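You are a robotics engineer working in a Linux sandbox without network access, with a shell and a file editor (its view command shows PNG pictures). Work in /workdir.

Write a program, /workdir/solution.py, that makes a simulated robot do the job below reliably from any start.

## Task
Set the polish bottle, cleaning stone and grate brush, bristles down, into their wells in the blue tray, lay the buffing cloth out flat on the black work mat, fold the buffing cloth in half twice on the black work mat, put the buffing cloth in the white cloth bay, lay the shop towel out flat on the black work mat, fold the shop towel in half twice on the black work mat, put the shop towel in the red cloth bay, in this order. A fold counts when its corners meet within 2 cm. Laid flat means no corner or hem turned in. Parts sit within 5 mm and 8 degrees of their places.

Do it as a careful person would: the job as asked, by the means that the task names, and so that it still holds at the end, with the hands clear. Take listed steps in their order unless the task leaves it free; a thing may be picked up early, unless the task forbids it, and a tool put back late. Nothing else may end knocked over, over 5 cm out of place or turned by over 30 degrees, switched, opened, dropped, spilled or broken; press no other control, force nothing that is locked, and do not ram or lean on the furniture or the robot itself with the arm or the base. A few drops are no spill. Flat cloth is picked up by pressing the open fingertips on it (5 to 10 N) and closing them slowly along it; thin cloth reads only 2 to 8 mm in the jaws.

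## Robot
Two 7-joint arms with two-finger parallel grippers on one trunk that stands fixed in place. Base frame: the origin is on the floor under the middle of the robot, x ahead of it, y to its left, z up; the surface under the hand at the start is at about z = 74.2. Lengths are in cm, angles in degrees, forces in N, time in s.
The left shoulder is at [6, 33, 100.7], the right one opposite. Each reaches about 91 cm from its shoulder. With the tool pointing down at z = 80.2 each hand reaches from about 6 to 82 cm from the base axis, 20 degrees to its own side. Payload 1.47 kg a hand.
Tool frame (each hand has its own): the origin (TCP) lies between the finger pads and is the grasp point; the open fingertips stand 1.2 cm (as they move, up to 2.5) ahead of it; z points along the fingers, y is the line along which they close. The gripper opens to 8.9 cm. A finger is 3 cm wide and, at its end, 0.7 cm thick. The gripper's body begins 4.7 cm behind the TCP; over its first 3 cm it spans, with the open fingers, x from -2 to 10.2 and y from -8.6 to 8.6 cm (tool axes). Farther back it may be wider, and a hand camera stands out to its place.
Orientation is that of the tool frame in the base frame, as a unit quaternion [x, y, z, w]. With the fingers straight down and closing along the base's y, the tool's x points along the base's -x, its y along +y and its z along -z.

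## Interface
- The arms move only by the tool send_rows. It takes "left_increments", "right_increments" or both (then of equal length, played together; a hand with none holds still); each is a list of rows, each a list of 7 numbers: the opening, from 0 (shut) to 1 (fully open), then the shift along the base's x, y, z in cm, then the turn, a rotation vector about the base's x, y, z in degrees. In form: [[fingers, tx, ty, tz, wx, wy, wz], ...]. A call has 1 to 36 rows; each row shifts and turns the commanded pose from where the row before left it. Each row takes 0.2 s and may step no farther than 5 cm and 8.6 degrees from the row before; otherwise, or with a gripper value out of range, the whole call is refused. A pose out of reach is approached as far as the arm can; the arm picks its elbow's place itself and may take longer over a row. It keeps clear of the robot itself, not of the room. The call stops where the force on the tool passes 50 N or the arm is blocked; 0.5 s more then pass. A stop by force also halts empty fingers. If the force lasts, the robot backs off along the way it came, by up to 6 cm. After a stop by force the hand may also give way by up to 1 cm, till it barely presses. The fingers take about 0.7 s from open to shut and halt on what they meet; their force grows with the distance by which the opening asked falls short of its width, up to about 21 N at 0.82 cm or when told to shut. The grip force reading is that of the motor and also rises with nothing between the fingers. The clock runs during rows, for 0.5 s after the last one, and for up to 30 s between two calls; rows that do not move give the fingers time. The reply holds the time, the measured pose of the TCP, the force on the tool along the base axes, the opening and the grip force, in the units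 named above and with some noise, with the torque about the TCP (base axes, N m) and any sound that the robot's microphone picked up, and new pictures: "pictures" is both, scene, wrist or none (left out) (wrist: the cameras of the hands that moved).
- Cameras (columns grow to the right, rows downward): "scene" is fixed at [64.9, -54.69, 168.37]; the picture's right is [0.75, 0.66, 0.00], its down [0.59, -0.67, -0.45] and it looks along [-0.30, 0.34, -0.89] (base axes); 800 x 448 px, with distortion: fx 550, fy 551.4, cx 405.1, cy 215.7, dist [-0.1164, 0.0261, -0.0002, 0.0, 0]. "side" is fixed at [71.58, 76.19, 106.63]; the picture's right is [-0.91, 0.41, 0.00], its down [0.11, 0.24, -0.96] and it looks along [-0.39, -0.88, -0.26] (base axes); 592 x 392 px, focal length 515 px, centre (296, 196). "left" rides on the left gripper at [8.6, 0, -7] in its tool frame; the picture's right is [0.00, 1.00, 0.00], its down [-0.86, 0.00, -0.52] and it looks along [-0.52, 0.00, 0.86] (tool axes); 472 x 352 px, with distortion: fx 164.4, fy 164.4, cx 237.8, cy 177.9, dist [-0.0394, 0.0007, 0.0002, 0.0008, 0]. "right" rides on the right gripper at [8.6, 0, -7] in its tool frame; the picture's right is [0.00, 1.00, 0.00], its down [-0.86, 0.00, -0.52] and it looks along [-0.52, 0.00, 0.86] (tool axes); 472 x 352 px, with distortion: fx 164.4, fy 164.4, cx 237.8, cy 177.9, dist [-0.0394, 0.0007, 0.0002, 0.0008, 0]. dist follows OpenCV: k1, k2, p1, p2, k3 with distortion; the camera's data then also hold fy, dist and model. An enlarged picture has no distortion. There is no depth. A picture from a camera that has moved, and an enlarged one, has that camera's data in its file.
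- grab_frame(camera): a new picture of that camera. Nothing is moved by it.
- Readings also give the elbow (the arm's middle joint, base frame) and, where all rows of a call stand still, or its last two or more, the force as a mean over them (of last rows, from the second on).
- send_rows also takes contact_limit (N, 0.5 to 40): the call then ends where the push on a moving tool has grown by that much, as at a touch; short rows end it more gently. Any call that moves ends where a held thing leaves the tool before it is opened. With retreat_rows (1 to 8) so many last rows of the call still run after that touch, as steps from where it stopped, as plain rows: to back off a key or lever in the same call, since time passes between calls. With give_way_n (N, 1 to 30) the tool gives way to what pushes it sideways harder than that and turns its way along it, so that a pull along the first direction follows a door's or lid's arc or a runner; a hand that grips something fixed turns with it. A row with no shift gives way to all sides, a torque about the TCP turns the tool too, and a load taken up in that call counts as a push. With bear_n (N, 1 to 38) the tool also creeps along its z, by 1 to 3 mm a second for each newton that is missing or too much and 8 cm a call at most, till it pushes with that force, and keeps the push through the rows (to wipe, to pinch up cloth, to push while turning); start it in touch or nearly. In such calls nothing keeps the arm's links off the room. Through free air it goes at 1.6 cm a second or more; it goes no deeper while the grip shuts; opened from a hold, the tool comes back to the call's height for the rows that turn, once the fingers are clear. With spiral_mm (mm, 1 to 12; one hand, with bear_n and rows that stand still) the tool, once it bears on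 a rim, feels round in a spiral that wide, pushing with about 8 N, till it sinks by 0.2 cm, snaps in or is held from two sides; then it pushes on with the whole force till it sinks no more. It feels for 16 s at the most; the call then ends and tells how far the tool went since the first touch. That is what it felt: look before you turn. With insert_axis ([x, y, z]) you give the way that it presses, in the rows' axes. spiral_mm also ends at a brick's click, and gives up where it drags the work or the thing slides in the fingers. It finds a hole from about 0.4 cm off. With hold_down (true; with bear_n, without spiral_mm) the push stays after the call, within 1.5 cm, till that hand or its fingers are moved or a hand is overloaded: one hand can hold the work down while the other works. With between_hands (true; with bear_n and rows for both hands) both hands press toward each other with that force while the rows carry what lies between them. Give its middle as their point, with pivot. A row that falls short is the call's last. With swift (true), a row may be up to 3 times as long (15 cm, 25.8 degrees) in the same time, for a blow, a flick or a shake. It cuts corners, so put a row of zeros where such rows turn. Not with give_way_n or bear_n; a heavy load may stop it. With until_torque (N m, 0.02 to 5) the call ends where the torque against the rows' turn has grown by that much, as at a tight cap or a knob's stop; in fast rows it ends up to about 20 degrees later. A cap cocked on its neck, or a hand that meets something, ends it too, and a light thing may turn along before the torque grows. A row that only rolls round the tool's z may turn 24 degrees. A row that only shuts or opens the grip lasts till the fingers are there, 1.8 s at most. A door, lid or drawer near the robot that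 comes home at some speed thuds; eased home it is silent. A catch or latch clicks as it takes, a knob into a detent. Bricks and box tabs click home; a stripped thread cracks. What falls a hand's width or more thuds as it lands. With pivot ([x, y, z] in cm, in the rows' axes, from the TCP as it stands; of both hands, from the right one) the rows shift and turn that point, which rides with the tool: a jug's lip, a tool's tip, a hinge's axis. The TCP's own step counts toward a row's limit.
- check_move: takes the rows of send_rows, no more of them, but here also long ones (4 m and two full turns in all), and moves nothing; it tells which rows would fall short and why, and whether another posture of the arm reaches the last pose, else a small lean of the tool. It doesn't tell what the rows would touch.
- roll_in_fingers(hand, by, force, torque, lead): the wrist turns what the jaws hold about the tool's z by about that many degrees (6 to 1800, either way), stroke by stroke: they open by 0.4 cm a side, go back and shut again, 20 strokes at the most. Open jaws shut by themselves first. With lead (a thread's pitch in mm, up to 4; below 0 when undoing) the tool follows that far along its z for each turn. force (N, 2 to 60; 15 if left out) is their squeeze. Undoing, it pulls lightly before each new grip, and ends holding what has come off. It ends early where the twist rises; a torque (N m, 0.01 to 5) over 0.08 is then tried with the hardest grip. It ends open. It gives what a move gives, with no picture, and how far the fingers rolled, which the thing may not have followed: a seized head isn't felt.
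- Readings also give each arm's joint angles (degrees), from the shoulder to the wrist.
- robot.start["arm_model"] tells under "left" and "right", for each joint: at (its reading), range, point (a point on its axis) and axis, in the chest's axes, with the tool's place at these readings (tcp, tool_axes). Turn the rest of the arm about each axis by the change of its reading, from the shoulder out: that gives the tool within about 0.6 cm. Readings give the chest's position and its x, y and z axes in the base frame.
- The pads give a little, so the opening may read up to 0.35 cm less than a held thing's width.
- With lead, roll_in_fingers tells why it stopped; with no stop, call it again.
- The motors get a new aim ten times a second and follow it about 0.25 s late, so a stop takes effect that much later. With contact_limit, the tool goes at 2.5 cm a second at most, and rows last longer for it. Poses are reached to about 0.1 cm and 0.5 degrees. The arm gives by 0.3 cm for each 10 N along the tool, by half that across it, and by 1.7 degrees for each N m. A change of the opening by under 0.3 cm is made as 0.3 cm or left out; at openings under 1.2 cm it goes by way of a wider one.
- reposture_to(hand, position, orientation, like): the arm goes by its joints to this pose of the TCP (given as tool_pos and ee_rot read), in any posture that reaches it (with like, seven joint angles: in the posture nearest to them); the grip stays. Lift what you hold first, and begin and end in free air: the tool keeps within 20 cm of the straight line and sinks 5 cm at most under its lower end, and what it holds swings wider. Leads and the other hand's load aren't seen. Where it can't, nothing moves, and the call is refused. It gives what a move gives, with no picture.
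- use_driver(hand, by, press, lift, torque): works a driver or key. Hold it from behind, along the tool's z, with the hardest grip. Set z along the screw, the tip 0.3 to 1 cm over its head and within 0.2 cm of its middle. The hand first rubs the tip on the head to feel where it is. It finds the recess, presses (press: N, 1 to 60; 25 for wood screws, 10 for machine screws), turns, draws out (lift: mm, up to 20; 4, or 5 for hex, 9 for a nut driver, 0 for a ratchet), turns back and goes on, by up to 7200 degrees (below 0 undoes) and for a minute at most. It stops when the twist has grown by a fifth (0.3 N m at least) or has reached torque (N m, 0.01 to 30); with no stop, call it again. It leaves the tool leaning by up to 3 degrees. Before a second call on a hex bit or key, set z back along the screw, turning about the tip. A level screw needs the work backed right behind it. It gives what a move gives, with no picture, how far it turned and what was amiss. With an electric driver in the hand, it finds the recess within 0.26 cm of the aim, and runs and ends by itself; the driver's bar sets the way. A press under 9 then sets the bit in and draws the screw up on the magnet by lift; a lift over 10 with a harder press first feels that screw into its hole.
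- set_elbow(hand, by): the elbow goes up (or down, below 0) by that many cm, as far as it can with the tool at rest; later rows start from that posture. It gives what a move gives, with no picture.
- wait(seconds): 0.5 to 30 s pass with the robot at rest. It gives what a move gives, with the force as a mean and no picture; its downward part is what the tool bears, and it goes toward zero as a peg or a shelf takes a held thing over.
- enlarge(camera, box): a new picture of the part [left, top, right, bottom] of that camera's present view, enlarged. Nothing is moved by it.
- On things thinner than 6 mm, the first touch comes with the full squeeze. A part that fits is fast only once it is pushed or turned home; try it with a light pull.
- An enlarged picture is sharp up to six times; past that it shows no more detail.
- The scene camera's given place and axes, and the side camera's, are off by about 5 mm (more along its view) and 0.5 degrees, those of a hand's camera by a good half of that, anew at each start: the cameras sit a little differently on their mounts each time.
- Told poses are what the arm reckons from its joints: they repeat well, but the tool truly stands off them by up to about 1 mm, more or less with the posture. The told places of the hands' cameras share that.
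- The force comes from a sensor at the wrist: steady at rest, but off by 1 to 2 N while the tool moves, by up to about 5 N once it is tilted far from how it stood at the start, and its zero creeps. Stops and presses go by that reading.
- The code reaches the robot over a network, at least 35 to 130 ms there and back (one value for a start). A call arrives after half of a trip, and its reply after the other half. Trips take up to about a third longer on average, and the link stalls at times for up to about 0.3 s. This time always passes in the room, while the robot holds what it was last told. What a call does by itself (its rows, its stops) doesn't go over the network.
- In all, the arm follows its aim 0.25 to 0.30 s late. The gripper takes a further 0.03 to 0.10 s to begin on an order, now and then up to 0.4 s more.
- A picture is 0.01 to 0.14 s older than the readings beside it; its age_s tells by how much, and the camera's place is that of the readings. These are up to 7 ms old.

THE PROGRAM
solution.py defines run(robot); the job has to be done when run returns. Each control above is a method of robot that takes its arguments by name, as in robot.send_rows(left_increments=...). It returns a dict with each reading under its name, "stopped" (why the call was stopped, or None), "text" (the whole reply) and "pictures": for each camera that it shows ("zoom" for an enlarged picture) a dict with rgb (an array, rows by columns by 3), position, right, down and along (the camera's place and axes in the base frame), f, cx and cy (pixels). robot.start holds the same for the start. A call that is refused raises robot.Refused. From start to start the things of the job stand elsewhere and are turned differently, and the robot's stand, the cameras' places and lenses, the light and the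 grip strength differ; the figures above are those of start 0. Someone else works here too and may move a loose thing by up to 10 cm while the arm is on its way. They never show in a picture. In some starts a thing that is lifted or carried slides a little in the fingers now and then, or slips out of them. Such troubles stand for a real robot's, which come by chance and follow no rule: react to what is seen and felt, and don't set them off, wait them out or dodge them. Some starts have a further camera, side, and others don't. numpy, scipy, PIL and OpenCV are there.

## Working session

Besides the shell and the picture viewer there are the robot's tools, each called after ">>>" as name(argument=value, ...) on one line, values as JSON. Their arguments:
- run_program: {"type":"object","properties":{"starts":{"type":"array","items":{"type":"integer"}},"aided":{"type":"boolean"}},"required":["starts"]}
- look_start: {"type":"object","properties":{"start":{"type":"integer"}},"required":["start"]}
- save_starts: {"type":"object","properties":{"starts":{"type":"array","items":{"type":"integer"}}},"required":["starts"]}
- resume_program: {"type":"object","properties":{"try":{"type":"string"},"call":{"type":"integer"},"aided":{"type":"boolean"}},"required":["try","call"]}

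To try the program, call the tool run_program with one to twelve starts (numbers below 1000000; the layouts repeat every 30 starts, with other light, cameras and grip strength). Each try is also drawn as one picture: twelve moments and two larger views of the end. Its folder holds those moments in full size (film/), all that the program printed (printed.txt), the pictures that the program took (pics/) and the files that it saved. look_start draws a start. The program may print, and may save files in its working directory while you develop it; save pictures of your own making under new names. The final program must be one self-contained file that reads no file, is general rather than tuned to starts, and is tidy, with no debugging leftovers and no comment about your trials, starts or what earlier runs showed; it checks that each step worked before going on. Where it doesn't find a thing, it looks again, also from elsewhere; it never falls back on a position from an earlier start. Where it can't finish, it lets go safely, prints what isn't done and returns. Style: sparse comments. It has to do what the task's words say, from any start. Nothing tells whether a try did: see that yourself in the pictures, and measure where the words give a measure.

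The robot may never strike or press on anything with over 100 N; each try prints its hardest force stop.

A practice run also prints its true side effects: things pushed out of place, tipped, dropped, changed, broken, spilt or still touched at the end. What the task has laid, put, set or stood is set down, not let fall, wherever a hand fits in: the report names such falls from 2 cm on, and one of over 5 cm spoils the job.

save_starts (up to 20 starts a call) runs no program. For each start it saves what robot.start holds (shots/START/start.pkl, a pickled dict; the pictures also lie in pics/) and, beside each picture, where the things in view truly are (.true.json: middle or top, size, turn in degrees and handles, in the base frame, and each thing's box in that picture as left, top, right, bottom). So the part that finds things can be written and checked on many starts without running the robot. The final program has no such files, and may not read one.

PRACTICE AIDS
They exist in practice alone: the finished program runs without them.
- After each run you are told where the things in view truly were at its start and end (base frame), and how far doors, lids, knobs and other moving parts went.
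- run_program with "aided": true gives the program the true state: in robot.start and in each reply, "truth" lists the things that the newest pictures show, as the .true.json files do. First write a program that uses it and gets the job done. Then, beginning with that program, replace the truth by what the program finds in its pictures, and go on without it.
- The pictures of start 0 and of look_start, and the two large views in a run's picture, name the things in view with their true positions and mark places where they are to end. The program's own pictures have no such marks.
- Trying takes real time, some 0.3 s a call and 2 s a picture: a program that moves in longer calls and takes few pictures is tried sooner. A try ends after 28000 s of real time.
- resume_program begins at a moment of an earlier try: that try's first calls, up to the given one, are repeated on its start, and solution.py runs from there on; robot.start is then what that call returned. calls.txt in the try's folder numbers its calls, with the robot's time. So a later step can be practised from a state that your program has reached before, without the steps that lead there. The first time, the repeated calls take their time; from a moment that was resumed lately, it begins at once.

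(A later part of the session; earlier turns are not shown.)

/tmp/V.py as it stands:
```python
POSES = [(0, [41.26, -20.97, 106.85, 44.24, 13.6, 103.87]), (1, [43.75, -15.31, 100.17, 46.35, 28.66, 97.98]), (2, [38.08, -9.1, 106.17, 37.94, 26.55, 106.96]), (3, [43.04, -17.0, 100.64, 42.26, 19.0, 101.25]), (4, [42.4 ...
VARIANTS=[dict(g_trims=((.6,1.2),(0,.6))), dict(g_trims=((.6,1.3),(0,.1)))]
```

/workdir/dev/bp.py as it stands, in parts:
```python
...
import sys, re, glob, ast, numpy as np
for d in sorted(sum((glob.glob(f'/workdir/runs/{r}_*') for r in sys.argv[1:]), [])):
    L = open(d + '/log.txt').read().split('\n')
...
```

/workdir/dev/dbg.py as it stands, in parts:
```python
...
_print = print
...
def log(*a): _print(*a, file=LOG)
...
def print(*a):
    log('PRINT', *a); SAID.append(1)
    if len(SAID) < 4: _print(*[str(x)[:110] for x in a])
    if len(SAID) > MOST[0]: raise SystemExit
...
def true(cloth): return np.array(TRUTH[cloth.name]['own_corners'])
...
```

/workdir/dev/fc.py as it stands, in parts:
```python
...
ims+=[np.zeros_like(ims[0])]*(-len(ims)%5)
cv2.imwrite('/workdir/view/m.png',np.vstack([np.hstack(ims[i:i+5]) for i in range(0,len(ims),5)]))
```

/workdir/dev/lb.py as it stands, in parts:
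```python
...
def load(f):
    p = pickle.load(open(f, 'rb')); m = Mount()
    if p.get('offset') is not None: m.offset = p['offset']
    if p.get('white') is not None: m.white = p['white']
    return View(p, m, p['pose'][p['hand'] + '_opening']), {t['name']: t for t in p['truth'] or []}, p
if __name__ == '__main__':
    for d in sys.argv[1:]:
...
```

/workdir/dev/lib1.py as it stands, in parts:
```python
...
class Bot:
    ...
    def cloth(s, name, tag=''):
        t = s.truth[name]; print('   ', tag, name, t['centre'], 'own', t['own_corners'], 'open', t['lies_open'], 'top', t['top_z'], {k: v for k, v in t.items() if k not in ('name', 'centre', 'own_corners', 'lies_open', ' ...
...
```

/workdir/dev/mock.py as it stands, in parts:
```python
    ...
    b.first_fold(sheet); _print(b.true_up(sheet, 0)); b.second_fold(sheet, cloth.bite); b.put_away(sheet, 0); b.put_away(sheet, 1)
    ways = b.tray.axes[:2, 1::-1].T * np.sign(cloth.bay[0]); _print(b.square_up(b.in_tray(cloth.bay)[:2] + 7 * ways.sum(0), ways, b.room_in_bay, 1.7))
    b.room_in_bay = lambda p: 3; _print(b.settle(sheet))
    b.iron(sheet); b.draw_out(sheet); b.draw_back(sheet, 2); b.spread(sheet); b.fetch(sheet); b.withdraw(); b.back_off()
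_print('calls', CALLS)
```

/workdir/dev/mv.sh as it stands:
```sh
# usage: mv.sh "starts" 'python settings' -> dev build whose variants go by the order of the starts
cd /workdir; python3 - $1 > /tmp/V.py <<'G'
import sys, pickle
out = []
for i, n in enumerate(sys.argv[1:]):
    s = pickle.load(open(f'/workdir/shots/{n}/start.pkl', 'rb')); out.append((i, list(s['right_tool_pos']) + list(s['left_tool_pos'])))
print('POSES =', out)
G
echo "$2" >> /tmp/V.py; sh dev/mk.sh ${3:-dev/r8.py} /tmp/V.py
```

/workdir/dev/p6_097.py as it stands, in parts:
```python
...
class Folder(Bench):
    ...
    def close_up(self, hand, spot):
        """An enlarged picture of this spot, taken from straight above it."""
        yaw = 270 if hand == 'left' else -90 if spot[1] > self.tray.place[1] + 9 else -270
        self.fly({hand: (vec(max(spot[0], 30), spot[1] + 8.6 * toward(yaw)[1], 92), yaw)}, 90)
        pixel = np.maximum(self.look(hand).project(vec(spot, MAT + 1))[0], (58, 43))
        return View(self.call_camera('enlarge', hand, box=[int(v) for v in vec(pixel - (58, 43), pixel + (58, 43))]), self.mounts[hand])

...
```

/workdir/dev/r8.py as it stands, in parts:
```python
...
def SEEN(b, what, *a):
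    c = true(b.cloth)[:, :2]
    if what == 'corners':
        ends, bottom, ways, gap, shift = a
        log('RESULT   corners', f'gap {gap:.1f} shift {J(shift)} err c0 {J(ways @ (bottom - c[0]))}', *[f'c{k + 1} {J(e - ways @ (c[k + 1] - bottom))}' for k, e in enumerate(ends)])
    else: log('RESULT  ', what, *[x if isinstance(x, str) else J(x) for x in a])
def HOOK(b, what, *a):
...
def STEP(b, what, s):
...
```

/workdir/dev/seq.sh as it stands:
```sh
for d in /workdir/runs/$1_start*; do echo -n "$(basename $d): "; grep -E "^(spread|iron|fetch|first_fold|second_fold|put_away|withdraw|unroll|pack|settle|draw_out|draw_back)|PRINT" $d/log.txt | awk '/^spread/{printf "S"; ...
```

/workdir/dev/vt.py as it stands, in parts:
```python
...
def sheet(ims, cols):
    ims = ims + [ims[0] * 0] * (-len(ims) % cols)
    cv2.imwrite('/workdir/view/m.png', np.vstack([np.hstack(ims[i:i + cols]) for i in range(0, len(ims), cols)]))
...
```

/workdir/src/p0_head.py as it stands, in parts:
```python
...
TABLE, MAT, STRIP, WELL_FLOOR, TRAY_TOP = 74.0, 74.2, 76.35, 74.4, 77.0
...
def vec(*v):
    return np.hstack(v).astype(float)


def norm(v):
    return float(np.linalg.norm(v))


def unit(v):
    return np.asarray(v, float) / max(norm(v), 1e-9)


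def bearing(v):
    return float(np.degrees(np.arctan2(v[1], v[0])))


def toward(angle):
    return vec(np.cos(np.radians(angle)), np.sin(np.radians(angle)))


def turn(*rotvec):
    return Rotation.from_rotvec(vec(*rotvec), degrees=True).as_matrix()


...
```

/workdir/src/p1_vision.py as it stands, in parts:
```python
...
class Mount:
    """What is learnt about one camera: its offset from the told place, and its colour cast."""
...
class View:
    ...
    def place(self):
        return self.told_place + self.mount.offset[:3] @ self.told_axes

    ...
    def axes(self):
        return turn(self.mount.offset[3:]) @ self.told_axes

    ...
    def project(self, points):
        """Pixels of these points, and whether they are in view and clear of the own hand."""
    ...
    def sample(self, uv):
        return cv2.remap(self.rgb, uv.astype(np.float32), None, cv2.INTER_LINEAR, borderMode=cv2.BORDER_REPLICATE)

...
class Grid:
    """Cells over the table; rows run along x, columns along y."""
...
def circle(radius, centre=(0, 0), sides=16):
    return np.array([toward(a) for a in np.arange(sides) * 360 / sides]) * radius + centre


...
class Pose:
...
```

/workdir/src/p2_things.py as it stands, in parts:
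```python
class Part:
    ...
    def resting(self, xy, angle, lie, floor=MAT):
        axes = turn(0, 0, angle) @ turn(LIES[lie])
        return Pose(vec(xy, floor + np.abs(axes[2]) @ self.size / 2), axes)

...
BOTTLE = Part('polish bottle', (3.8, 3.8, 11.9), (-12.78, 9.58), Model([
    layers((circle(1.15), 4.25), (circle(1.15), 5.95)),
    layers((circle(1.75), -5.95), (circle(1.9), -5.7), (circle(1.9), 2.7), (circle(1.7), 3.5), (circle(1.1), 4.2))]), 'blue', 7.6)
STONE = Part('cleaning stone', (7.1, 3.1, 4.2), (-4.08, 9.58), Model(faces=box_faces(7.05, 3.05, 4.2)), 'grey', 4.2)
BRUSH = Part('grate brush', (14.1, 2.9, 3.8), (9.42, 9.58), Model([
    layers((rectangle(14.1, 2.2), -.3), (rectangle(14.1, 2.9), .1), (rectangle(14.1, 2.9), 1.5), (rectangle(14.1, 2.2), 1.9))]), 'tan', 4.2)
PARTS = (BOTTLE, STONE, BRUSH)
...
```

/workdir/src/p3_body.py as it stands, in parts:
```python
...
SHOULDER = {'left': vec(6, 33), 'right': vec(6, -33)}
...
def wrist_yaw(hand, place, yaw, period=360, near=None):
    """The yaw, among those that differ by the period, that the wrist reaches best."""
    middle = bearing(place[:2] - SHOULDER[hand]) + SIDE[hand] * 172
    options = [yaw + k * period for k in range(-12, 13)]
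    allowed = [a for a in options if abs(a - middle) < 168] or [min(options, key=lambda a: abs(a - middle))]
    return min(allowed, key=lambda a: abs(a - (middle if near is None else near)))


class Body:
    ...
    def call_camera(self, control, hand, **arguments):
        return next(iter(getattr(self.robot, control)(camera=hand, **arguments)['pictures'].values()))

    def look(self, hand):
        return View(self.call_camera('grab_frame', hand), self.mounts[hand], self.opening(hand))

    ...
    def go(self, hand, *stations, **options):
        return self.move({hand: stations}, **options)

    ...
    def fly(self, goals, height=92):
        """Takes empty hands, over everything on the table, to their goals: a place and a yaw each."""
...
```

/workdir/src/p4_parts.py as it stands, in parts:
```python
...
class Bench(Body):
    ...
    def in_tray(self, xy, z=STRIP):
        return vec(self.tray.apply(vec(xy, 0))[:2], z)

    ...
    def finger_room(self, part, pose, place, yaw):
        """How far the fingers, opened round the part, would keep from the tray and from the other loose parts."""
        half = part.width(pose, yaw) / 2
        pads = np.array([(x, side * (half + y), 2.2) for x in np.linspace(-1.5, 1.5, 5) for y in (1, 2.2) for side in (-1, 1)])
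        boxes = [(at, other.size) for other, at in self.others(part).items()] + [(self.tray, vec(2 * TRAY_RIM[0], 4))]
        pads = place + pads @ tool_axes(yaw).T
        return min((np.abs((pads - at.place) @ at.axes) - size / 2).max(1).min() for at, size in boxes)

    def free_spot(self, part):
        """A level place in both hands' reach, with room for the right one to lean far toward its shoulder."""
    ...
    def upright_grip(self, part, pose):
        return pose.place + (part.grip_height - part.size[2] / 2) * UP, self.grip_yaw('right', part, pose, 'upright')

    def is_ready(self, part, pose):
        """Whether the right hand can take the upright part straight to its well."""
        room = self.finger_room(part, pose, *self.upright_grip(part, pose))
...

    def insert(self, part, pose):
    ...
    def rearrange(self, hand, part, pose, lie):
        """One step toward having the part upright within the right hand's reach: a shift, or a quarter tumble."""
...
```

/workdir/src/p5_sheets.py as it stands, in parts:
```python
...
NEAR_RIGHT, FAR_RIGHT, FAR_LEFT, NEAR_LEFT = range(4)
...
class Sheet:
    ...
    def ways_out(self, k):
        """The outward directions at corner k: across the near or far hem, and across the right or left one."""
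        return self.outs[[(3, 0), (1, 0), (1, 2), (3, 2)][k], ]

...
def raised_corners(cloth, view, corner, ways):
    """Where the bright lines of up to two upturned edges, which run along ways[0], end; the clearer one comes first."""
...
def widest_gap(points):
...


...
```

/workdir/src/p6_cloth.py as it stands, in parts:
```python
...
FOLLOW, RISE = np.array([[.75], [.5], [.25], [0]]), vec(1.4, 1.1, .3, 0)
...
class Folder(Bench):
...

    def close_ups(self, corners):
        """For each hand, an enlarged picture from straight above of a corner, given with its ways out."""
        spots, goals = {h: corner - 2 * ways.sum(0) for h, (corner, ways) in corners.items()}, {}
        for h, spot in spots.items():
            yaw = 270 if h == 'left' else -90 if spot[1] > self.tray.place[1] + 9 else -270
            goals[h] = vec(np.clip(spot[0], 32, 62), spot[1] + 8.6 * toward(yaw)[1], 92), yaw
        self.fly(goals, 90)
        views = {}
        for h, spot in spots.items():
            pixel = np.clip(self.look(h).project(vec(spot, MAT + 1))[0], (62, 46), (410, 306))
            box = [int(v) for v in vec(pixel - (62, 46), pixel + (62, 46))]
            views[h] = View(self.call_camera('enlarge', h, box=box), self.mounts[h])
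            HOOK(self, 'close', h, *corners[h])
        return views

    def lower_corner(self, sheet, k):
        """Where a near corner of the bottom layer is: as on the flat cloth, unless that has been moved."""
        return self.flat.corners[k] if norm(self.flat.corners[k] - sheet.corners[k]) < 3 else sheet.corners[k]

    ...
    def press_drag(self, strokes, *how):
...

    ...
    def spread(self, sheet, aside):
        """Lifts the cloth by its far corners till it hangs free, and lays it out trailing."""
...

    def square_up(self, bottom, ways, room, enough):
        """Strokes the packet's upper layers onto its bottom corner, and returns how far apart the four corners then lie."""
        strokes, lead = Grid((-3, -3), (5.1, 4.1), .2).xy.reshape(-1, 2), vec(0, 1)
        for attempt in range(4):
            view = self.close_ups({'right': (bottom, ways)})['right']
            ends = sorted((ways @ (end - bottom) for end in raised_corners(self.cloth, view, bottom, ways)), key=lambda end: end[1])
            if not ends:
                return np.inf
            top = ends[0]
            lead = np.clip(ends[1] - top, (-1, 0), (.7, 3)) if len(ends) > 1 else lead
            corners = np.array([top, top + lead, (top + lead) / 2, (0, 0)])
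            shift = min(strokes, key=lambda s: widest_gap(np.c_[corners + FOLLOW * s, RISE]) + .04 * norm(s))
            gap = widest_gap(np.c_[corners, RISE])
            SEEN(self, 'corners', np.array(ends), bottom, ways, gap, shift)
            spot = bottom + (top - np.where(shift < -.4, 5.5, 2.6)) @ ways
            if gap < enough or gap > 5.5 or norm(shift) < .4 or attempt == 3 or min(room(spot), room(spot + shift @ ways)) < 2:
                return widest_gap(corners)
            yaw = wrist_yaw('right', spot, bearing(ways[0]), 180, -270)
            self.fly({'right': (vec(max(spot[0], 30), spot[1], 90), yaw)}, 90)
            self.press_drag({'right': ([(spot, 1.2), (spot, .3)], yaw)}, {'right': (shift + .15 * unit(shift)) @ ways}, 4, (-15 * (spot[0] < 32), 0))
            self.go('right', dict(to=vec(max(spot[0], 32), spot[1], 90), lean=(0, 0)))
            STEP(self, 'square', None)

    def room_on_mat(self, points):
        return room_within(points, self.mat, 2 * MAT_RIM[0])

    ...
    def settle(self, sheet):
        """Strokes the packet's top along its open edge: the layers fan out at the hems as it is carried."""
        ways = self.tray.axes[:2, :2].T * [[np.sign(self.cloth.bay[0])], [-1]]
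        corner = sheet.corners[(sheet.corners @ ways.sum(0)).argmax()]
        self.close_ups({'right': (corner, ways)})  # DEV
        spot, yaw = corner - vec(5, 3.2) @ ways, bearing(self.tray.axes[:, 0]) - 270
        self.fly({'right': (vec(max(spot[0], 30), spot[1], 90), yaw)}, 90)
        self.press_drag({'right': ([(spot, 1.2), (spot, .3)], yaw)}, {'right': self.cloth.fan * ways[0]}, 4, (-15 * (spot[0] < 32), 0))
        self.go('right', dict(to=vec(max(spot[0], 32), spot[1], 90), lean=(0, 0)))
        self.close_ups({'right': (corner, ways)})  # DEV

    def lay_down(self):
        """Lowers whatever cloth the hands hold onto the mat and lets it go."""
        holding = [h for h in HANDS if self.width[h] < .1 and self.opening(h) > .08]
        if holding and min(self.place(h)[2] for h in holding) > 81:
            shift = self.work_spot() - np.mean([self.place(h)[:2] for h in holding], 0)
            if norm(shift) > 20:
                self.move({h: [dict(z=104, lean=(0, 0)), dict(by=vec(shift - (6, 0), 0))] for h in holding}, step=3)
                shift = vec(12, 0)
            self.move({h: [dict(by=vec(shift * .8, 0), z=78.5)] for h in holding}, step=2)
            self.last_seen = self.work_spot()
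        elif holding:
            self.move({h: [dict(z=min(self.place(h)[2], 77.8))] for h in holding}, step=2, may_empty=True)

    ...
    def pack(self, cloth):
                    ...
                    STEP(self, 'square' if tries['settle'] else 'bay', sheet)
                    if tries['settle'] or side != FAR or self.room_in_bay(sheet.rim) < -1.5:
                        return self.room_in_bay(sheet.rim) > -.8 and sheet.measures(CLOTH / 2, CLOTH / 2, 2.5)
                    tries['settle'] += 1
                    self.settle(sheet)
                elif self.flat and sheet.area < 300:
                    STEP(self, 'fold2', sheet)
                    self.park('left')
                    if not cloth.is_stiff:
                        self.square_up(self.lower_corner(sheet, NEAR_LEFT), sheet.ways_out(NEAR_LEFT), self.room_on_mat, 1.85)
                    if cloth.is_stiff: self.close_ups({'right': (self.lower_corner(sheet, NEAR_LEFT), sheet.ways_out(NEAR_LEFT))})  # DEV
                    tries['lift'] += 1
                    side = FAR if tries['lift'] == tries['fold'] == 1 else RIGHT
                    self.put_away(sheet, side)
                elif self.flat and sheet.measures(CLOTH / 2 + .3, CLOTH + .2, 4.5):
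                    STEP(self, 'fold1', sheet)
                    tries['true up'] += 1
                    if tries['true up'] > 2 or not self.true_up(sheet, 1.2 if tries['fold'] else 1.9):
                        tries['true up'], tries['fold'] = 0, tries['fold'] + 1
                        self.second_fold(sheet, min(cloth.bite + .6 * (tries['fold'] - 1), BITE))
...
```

```bash
cd /workdir && sed -n 260,272p src/p1_vision.py && python3 - <<'E'
def sub(path, a, b):
    s = open(path).read(); assert s.count(a) == 1, (path, a, s.count(a)); open(path, 'w').write(s.replace(a, b))
p6 = 'src/p6_cloth.py'
s = open(p6).read()
a, b = s.index("    def square_up("), s.index("    def room_on_mat(")
s = s[:a] + '''    def square_up(self, sheet):
        """Measures how far apart the packet's four corners lie, and strokes the upper layers onto the bottom one if need be."""
        bottom, ways = self.lower_corner(sheet, NEAR_LEFT), sheet.ways_out(NEAR_LEFT)
        strokes, lead = Grid((-2, -2), (2.1, 2.1), .2).xy.reshape(-1, 2), vec(0, 1)
        for _ in range(2):
            view = self.close_up(bottom, ways)
            ends = sorted((ways @ (end - bottom) for end in raised_corners(self.cloth, view, bottom, ways)), key=lambda end: end[1])
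            if not ends:
                return
            top = ends[0]
            lead = np.clip(ends[1] - top, (-1, 0), (.7, 3)) if len(ends) > 1 else lead
            corners = np.array([top, top + lead, (top + lead) / 2, (0, 0)])
            shift = min(strokes, key=lambda s: widest_gap(np.c_[corners + FOLLOW * s, RISE]) + .04 * norm(s))
            gap = widest_gap(np.c_[corners, RISE])
            SEEN(self, 'corners', np.array(ends), bottom, ways, gap, shift)
            spot = bottom + (top - np.where(shift < -.4, 5.5, 2.6)) @ ways
            if not 1.85 < gap < 3.2 or norm(shift) < .4 or self.room_on_mat(np.array([spot, spot + shift @ ways])) < 2:
                return
            self.stroke(spot, (shift + .15 * unit(shift)) @ ways, wrist_yaw('right', spot, bearing(ways[0]), 180, -270))
            STEP(self, 'square', None)

    def stroke(self, spot, shift, yaw):
        """Draws the top of the packet along with the right hand's fingertips."""
        self.fly({'right': (vec(max(spot[0], 30), spot[1], 90), yaw)}, 90)
        self.press_drag({'right': ([(spot, 1.2), (spot, .3)], yaw)}, {'right': shift}, 4, (-15 * (spot[0] < 32), 0))
        self.go('right', dict(to=vec(max(spot[0], 32), spot[1], 90), lean=(0, 0)))

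''' + s[b:]
a, b = s.index("        self.close_ups({'right': (corner, ways)})  # DEV\n        spot, yaw"), s.index("    def lay_down(")
s = s[:a] + '''        self.close_up(corner, ways)  # DEV
        self.stroke(corner - vec(5, 3.2) @ ways, self.cloth.fan * ways[0], bearing(self.tray.axes[:, 0]) - 270)
        self.close_up(corner, ways)  # DEV

''' + s[b:]
a, b = s.index("    def close_ups("), s.index("    def lower_corner(")
s = s[:a] + '''    def close_up(self, corner, ways):
        """An enlarged picture, by the right hand's camera from straight above, of a corner with these ways out."""
        spot = corner - 2 * ways.sum(0)
        yaw = -90 if spot[1] > self.tray.place[1] + 9 else -270
        self.fly({'right': (vec(np.clip(spot[0], 32, 62), spot[1] + 8.6 * toward(yaw)[1], 92), yaw)}, 90)
        pixel = np.clip(self.look('right').project(vec(spot, MAT + 1))[0], (62, 46), (410, 306))
        box = [int(v) for v in vec(pixel - (62, 46), pixel + (62, 46))]
        view = View(self.call_camera('enlarge', 'right', box=box), self.mounts['right'])
        HOOK(self, 'close', 'right', corner, ways)
        return view

''' + s[b:]
open(p6, 'w').write(s)
sub(p6, '''                    if not cloth.is_stiff:
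                        self.square_up(self.lower_corner(sheet, NEAR_LEFT), sheet.ways_out(NEAR_LEFT), self.room_on_mat, 1.85)
                    if cloth.is_stiff: self.close_ups({'right': (self.lower_corner(sheet, NEAR_LEFT), sheet.ways_out(NEAR_LEFT))})  # DEV
''', '''                    if not cloth.is_stiff and not tries['lift']:
                        self.square_up(sheet)
''')
s = open('dev/mock.py').read()
s = s.replace("ways = b.tray.axes[:2, 1::-1].T * np.sign(cloth.bay[0]); _print(b.square_up(b.in_tray(cloth.bay)[:2] + 7 * ways.sum(0), ways, b.room_in_bay, 1.7))", "b.square_up(sheet)").replace("b.spread(sheet)", "b.spread(sheet, 0)")
s = s.replace("_print('calls'", """b.check_hold = lambda *a: None; b.seated = [BOTTLE]
b.loose = {STONE: STONE.resting((47.5, -14.4), 118, 'upright'), BRUSH: BRUSH.resting((55.7, -7.4), 35, 'upright')}
_print(b.is_ready(STONE, b.loose[STONE]), b.is_ready(BRUSH, b.loose[BRUSH]))
_take = b.take; b.take = lambda *a: (_print('take', a), _take(*a))
b.rearrange('right', STONE, b.loose[STONE], 'upright')
b.loose[BRUSH] = BRUSH.resting((50.7, -12.7), 118, 'upright'); b.rearrange('right', STONE, b.loose[STONE], 'upright')
for part in PARTS:
    for lie in ('side', 'end'):
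        if part is BOTTLE and lie == 'side': continue
        b.rearrange('right', part, part.resting((45, 0), 30, lie), lie)
        spot = b.free_spot(part); 
        for a in range(0, 360, 90): b.rearrange('right', part, part.resting(spot, bearing(spot - SHOULDER['right']) + a, lie), lie)
b.insert(STONE, b.loose[STONE])
_print('calls'""")
open('dev/mock.py', 'w').write(s)
E
sh dev/mv.sh "18 19 20 21 22 23 24 25 26 27 28 29" "VARIANTS=[dict()]" && python3 dev/mock.py 2>&1 | tail -50 | cut -c1-200; ls shots | tr '\n' ' '; ls shots/18 shots/18/pics
```

```text
            score = score + np.log(mean_over(tints[name], shape @ spin, True) + .05)
        best_angle[score > best] = angle
        best = np.maximum(best, score)
    found = []
    for _ in range(count):
        at = np.unravel_index(best.argmax(), grid.shape)
        found.append((grid.xy[at], best_angle[at], float(np.exp(best[at]))))
        best[np.linalg.norm(grid.xy - grid.xy[at], axis=-1) < 2] = -np.inf
    return found


True
None
True
None
False True
take ('right', array([ 48.4 , -16.09,  77.  ]), -242.0, np.float64(3.1000000000000023), array([0., 0.]))
take ('right', array([ 47.5, -14.4,  77. ]), -152.0, np.float64(7.100000000000002), array([0., 0.]))
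take ('right', array([45.,  0., 77.]), 30.0, np.float64(3.8), array([0., 0.]))
take ('right', array([44.  ,  0.79, 77.  ]), -138.35865904667511, np.float64(3.8), array([0., 0.]))
take ('right', array([44.  ,  0.79, 77.  ]), -228.35865904667511, np.float64(3.8), array([0., 0.]))
take ('right', array([44.  ,  0.79, 76.9 ]), -138.35865904667511, np.float64(3.8), array([46.33, 41.2 ]))
take ('right', array([44.  ,  0.79, 77.  ]), -48.35865904667514, np.float64(3.8), array([0., 0.]))
take ('right', array([45.,  0., 77.]), -150.0, np.float64(4.200000000000001), array([0., 0.]))
take ('right', array([44.  ,  0.79, 77.  ]), -138.35865904667511, np.float64(4.200000000000003), array([0., 0.]))
take ('right', array([43.55,  0.39, 76.9 ]), -138.35865904667511, np.float64(7.100000000000004), array([46.33, 41.2 ]))
take ('right', array([44.  ,  0.79, 77.  ]), -138.35865904667514, np.float64(4.200000000000003), array([0., 0.]))
take ('right', array([43.55,  0.39, 76.9 ]), -138.35865904667514, np.float64(7.100000000000002), array([46.33, 41.2 ]))
take ('right', array([45.52,  0.3 , 77.75]), -150.0, np.float64(3.1), array([-24.25, -14.  ]))
take ('right', array([44.45,  1.19, 77.75]), -138.35865904667511, np.float64(3.100000000000002), array([-20.92, -18.61]))
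take ('right', array([44.  ,  0.79, 78.6 ]), -228.35865904667511, np.float64(3.1000000000000005), array([0., 0.]))
take ('right', array([44.45,  1.19, 77.75]), -138.35865904667511, np.float64(3.100000000000002), array([-20.92, -18.61]))
take ('right', array([44.  ,  0.79, 78.6 ]), -48.35865904667514, np.float64(3.1000000000000014), array([0., 0.]))
take ('right', array([45. ,  0. , 76.9]), -150.0, np.float64(3.8000000000000007), array([53.69, 31.  ]))
take ('right', array([46.  ,  0.79, 76.9 ]), -139.8130211940399, np.float64(3.800000000000005), array([47.36, 40.01]))
take ('right', array([46.  ,  0.79, 77.  ]), -229.8130211940399, np.float64(3.8000000000000025), array([0., 0.]))
take ('right', array([46.  ,  0.79, 76.9 ]), -139.8130211940399, np.float64(3.8000000000000047), array([47.36, 40.01]))
take ('right', array([46.  ,  0.79, 77.  ]), -49.81302119403992, np.float64(3.8000000000000083), array([0., 0.]))
take ('right', array([45.69,  0.4 , 81.25]), -150.0, np.float64(2.9), array([-24.25, -14.  ]))
take ('right', array([46.61,  1.3 , 81.25]), -139.8130211940399, np.float64(2.9000000000000012), array([-21.39, -18.07]))
take ('right', array([46.  ,  0.79, 84.3 ]), -49.81302119403989, np.float64(2.9000000000000004), array([0., 0.]))
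take ('right', array([46.  ,  0.79, 84.3 ]), 40.18697880596008, np.float64(2.900000000000002), array([0., 0.]))
take ('right', array([46.  ,  0.79, 84.3 ]), -229.81302119403992, np.float64(2.900000000000002), array([0., 0.]))
take ('right', array([ 47.5, -14.4,  78.4]), -242.0, np.float64(3.1))
calls [542]
0 1 10 11 12 13 14 15 16 17 18 19 2 20 21 22 23 24 25 26 27 28 29 3 4 5 6 7 8 9 shots/18:
pics
start.pkl

shots/18/pics:
000_left.json
000_left.png
000_left.true.json
000_right.json
000_right.png
000_right.true.json
000_scene.json
000_scene.png
000_scene.true.json
000_side.json
000_side.png
000_side.true.json
```

```bash
cd /workdir && python3 - <<'E'
import json, glob
exec(''.join(open(f).read() for f in sorted(glob.glob('src/p[0-4]*.py'))))
for n in range(30):
    T = {}
    for f in glob.glob(f'shots/{n}/pics/*.true.json'):
        j = json.load(open(f)); j = j if isinstance(j, list) else j.get('things', j)
        for t in j: T[t['name']] = t
    if n == 0: print(T['cleaning stone'], T['care kit tray'])
    b = Bench.__new__(Bench); b.seated = [BOTTLE]
    g = lambda t: t.get('middle', t.get('centre', t.get('position')))
    try:
        b.tray = Pose(vec(g(T['care kit tray'])[:2], STRIP), turn(0,0,0))
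        b.loose = {p: p.resting(g(T[p.name])[:2], T[p.name]['turn'] + 90, 'upright') for p in PARTS}
    except Exception as e: print(n, 'missing', e); continue
    r1 = b.finger_room(STONE, b.loose[STONE], *b.upright_grip(STONE, b.loose[STONE])); b.seated.append(STONE)
    r2 = b.finger_room(BRUSH, b.loose[BRUSH], *b.upright_grip(BRUSH, b.loose[BRUSH]))
    print(n, round(r1, 1), round(r2, 1), end=' | ')
E
```

```text
{'name': 'cleaning stone', 'centre': [33.0, -6.5, 76.3], 'size': [3.1, 7.1, 4.2], 'yaw': -17.0, 'tilt': 0, 'foot_top_z': [74.2, 78.4], 'box': [94, 44, 150, 82]} {'name': 'care kit tray', 'centre': [40.6, -42.1, 75.5], 'size': [25.2, 36.4, 3.0], 'yaw': -90.0, 'tilt': 0, 'foot_top_z': [74.0, 77.0], 'box': [-18, -7, 90, 186]}
0 missing 'turn'
1 missing 'turn'
2 missing 'turn'
3 missing 'turn'
4 missing 'turn'
5 missing 'turn'
6 missing 'turn'
7 missing 'turn'
8 missing 'turn'
9 missing 'turn'
10 missing 'turn'
11 missing 'turn'
12 missing 'turn'
13 missing 'turn'
14 missing 'turn'
15 missing 'turn'
16 missing 'turn'
17 missing 'turn'
18 missing 'turn'
19 missing 'turn'
20 missing 'turn'
21 missing 'turn'
22 missing 'turn'
23 missing 'turn'
24 missing 'turn'
25 missing 'turn'
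26 missing 'turn'
27 missing 'turn'
28 missing 'turn'
29 missing 'turn'
```

```bash
cd /workdir && python3 - <<'E'
import json, glob
exec(''.join(open(f).read() for f in sorted(glob.glob('src/p[0-4]*.py'))))
for n in range(30):
    T = {}
    for f in glob.glob(f'shots/{n}/pics/*.true.json'):
        j = json.load(open(f)); j = j if isinstance(j, list) else j.get('things', j)
        for t in j: T[t['name']] = t
    b = Bench.__new__(Bench); b.seated = [BOTTLE]
    g = lambda t: t['centre']
    try:
        b.tray = Pose(vec(g(T['care kit tray'])[:2], STRIP), turn(0,0,0))
        b.loose = {p: p.resting(g(T[p.name])[:2], T[p.name]['yaw'] + 90 * (T[p.name]['size'][1] > T[p.name]['size'][0]), 'upright') for p in PARTS}
    except Exception as e: print(n, 'missing', e); continue
    r1 = b.finger_room(STONE, b.loose[STONE], *b.upright_grip(STONE, b.loose[STONE])); b.seated.append(STONE)
    r2 = b.finger_room(BRUSH, b.loose[BRUSH], *b.upright_grip(BRUSH, b.loose[BRUSH]))
    print(n, round(r1, 1), round(r2, 1), end=' | ')
E
```

```text
0 16.7 4.3 | 1 9.9 13.5 | 2 9.3 6.6 | 3 6.2 9.6 | 4 7.4 13.7 | 5 6.6 13.1 | 6 7.2 21.7 | 7 7.8 27.9 | 8 8.6 15.2 | 9 10.9 8.9 | 10 2.8 17.8 | 11 3.3 19.7 | 12 3.3 21.8 | 13 12.1 10.2 | 14 3.2 8.1 | 15 5.0 11.6 | 16 4.3 5.1 | 17 11.9 21.4 | 18 5.6 10.6 | 19 6.6 22.2 | 20 4.7 9.5 | 21 6.7 14.5 | 22 8.9 16.4 | 23 9.5 17.7 | 24 5.1 19.2 | 25 6.6 2.4 | 26 9.3 19.0 | 27 5.0 21.9 | 28 6.5 11.1 | 29 9.4 15.4 | 
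```

```bash
cd /workdir && cat > dev/bz.py <<'E'
"""bz.py RUNS tint which: rectified close-ups in the bay with the true corners"""
import sys, glob, pickle, ast, re
exec(''.join(open(f).read() for f in sorted(glob.glob('/workdir/src/p[0-5]*.py'))))
def cases(runs, tint):
    for d in sorted(sum((glob.glob(f'/workdir/runs/{r}_*') for r in runs.split(',')), []), key=lambda d: (d[:17], int(d.split('start')[1]))):
        L = open(d + '/log.txt').read().split('\n'); S = None; k = 0
        for i, l in enumerate(L):
            if l.startswith('STATE'): S = eval(l.split(' ', 2)[2])
            m = re.match(rf'CLOSE2 {tint} bay right (\d+) (\[.*?\]) (\[\[.*\]\])', l)
            if not m: continue
            line = [x for x in (L[:i][::-1] if k == 0 else L[i:]) if re.match(rf'RESULT {tint} (bay|square) ', x)]
            if not line: continue
            w = line[0].split(); c0 = np.array(ast.literal_eval(w[5])); c = np.vstack([c0, c0 + np.array(ast.literal_eval(w[7]))])
            mount = Mount(); mount.offset, mount.white = vec(S['mounts']['right'][0]), np.float32(S['mounts']['right'][1])
            p = pickle.load(open(f'{d}/v{int(m[1]):03d}.pkl', 'rb'))
            yield d.split('/')[-1], k, View(p, mount), np.array(ast.literal_eval(m[2])), np.array(ast.literal_eval(m[3])), c
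            k += 1
if __name__ == '__main__':
    tiles = []
    for name, k, view, corner, ways, c in cases(sys.argv[1], sys.argv[2]):
        if k != int(sys.argv[3]): continue
        g = Grid((-7, -6), (2, 3), .03)
        rgb = view.sample(view.project(np.dstack([corner + g.xy @ ways, np.full(g.shape, 75.2)]))[0])
        img = np.uint8(np.clip(rgb / np.percentile(rgb[..., 1], 97) * 220, 0, 255)).copy()
        for j, q in enumerate(c):
            u = (ways @ (q[:2] - corner) - g.low) / g.cell
            cv2.circle(img, (int(u[1]), int(u[0])), 2, (255, 0, 255), -1); cv2.putText(img, str(j), (int(u[1]) + 4, int(u[0]) + 12), 0, .4, (255, 255, 255))
        cv2.putText(img, name, (3, 12), 0, .45, (255, 255, 255)); tiles.append(img)
    while len(tiles) % 5: tiles.append(tiles[0] * 0)
    cv2.imwrite('/workdir/view/m.png', np.vstack([np.hstack(tiles[i:i + 5]) for i in range(0, len(tiles), 5)])[..., ::-1])
E
python3 dev/bz.py 117,118 green 0; sed -n 1,100p src/p1_vision.py
```

```text
# ---------------------------------------------------------------- pictures

class Mount:
    """What is learnt about one camera: its offset from the told place, and its colour cast."""

    def __init__(self):
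        self.offset = np.zeros(6)
        self.white = None


class View:
    def __init__(self, picture, mount, opening=None):
        self.mount, self.opening = mount, opening
        self.told_axes = np.array([picture[k] for k in ('right', 'down', 'along')], float)
        self.told_place = vec(picture['position'])
        self.focal = vec(picture['f'], picture.get('fy') or picture['f'])
        self.centre = vec(picture['cx'], picture['cy']) - .5
        self.dist = picture.get('dist')
        self.rgb = cv2.GaussianBlur(np.asarray(picture['rgb'], np.float32)[..., :3], (0, 0), .6) + 4
        if mount.white is None:
            mount.white = self.neutral()
        self.rgb /= mount.white

    @property
    def place(self):
        return self.told_place + self.mount.offset[:3] @ self.told_axes

    @property
    def axes(self):
        return turn(self.mount.offset[3:]) @ self.told_axes

    def neutral(self):
        """The cast of the grey table and the black mat, which fill most of the work area."""
        rgb, seen = self.plan(Grid((25, -45), (70, 45), 1), TABLE)
        tint = np.log(rgb[seen] / rgb[seen][:, 1:2])
        mode = vec(.1, 0, -.1)
        for radius in (.4, .25, .15, .1, .1):
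            near = np.linalg.norm(tint - mode, axis=1) < radius
            mode = np.median(tint[near], axis=0) if near.any() else mode
        return np.exp(mode).astype(np.float32)

    def project(self, points):
        """Pixels of these points, and whether they are in view and clear of the own hand."""
        q = (np.asarray(points, float) - self.place) @ self.axes.T
        depth = np.maximum(q[..., 2], 1e-3)
        x, y = np.clip(q[..., 0] / depth, -2, 2), np.clip(q[..., 1] / depth, -2, 2)
        seen = q[..., 2] > 1
        if self.opening is not None:
            gap = (self.opening / 2 - .2) / 13
            seen &= (y < .08 + .08 * (self.opening / 8.9) ** 3) | ((np.abs(x) < gap) & (y < .6))
        if self.dist is not None:
            k1, k2, p1, p2, k3 = self.dist
            r2 = x * x + y * y
            k = 1 + r2 * (k1 + r2 * (k2 + r2 * k3))
            x, y = x * k + 2 * p1 * x * y + p2 * (r2 + 2 * x * x), y * k + p1 * (r2 + 2 * y * y) + 2 * p2 * x * y
        uv = np.stack([x, y], -1) * self.focal + self.centre
        seen &= ((uv > 1) & (uv < vec(self.rgb.shape[1::-1]) - 2)).all(-1)
        return uv, seen

    def sample(self, uv):
        return cv2.remap(self.rgb, uv.astype(np.float32), None, cv2.INTER_LINEAR, borderMode=cv2.BORDER_REPLICATE)

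    def plan(self, grid, z):
        """The picture as seen from straight above, true for things at height z."""
        uv, seen = self.project(np.dstack([grid.xy, np.full(grid.shape, z)]))
        return self.sample(uv), seen


class Grid:
    """Cells over the table; rows run along x, columns along y."""

    def __init__(self, low, high, cell):
        self.low, self.cell = vec(low), cell
        self.xy = np.dstack(np.meshgrid(*(np.arange(a, b, cell) for a, b in zip(low, high)), indexing='ij'))
        self.shape = self.xy.shape[:2]


def ramp(v, a, b):
    return np.clip((v - a) / (b - a), 0, 1)


def colour(name, rgb):
    """How surely each pixel has that colour, from 0 to 1, whatever its brightness."""
    red, blue = np.log(rgb[..., 0] / rgb[..., 1]), np.log(rgb[..., 2] / rgb[..., 1])
    if name == 'red':
        return ramp(red, .5, .7)
    if name == 'blue':
        return ramp(blue - red, .3, .5)
    if name == 'tan':
        return ramp(red, .06, .12) * ramp(red, .5, .4) * ramp(blue, -.15, -.25) * ramp(blue, -.85, -.7)
    if name == 'yellow':
        return ramp(blue, -.45, -.68) * ramp(red, -.1, 0)
    if name == 'green':
        return ramp(red + blue, -.18, -.38) * ramp(red, -.02, -.12) * ramp(blue, .05, -.05)
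    return ramp(np.hypot(red, blue), .25, .12)


# ---------------------------------------------------------------- rigid things

def rectangle(length, width, centre=(0, 0)):
```

View /workdir/view/m.png

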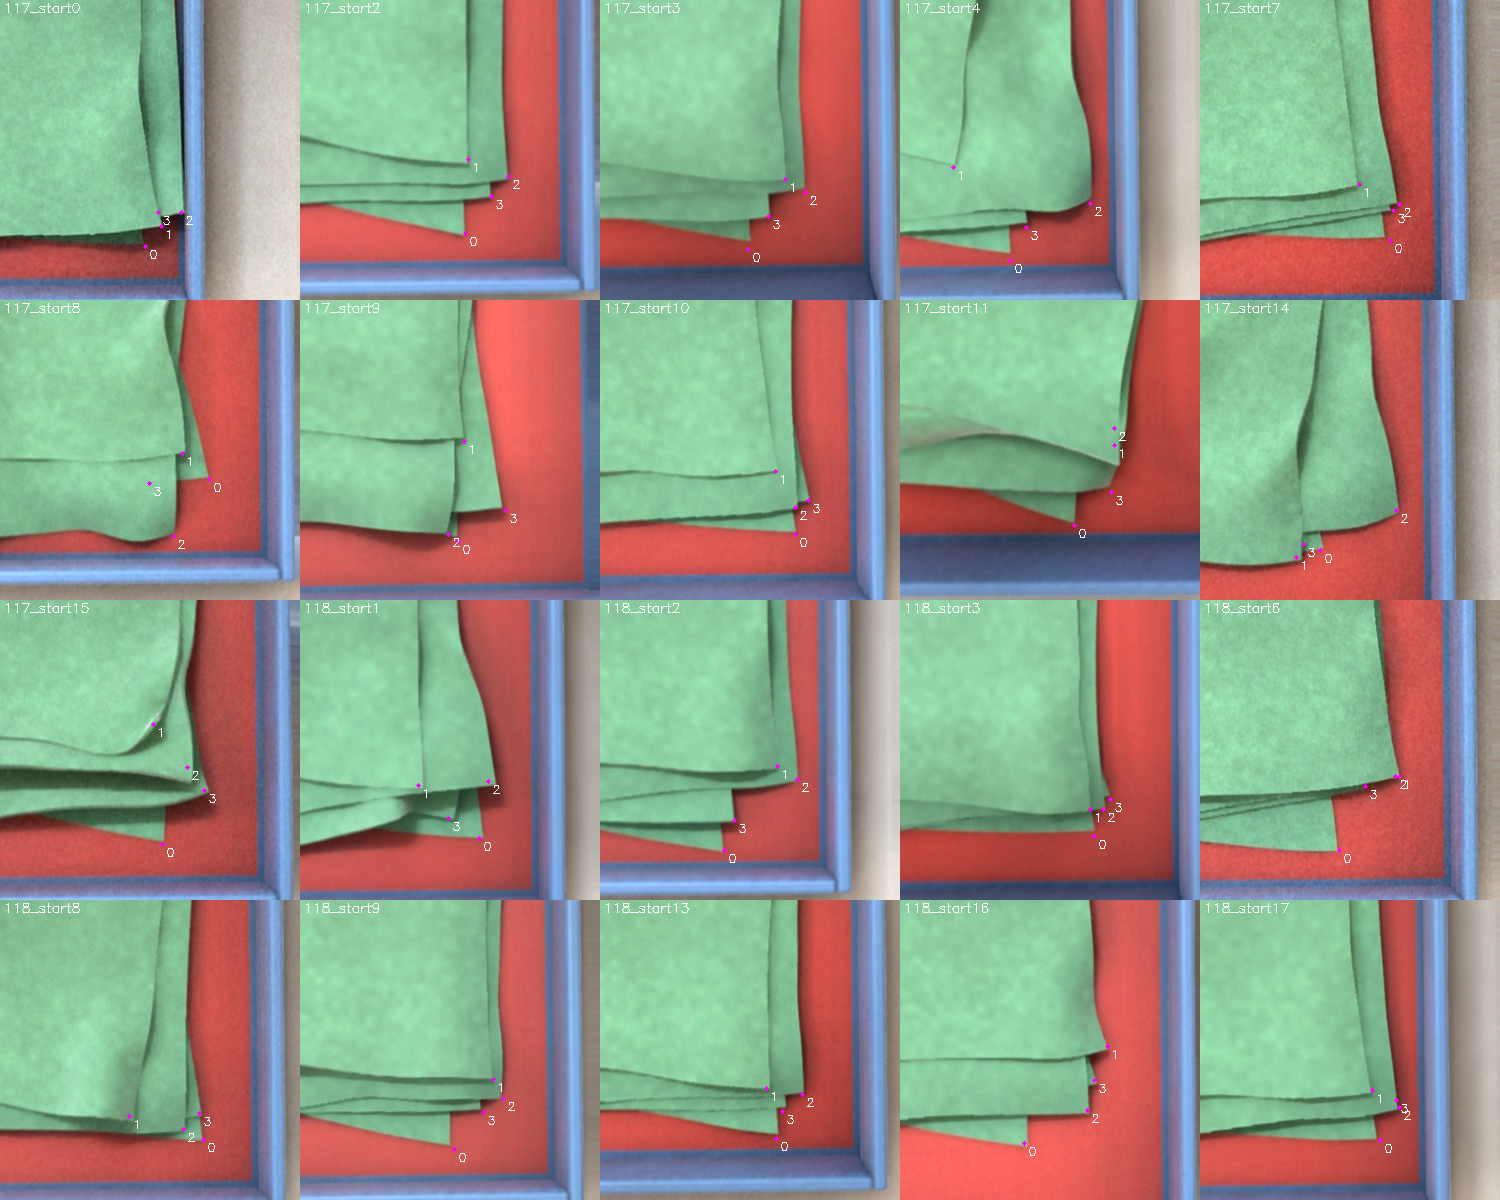

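```bash
cd /workdir && python3 dev/bz.py 117,118 yellow 0
```

```text
(no output)
```

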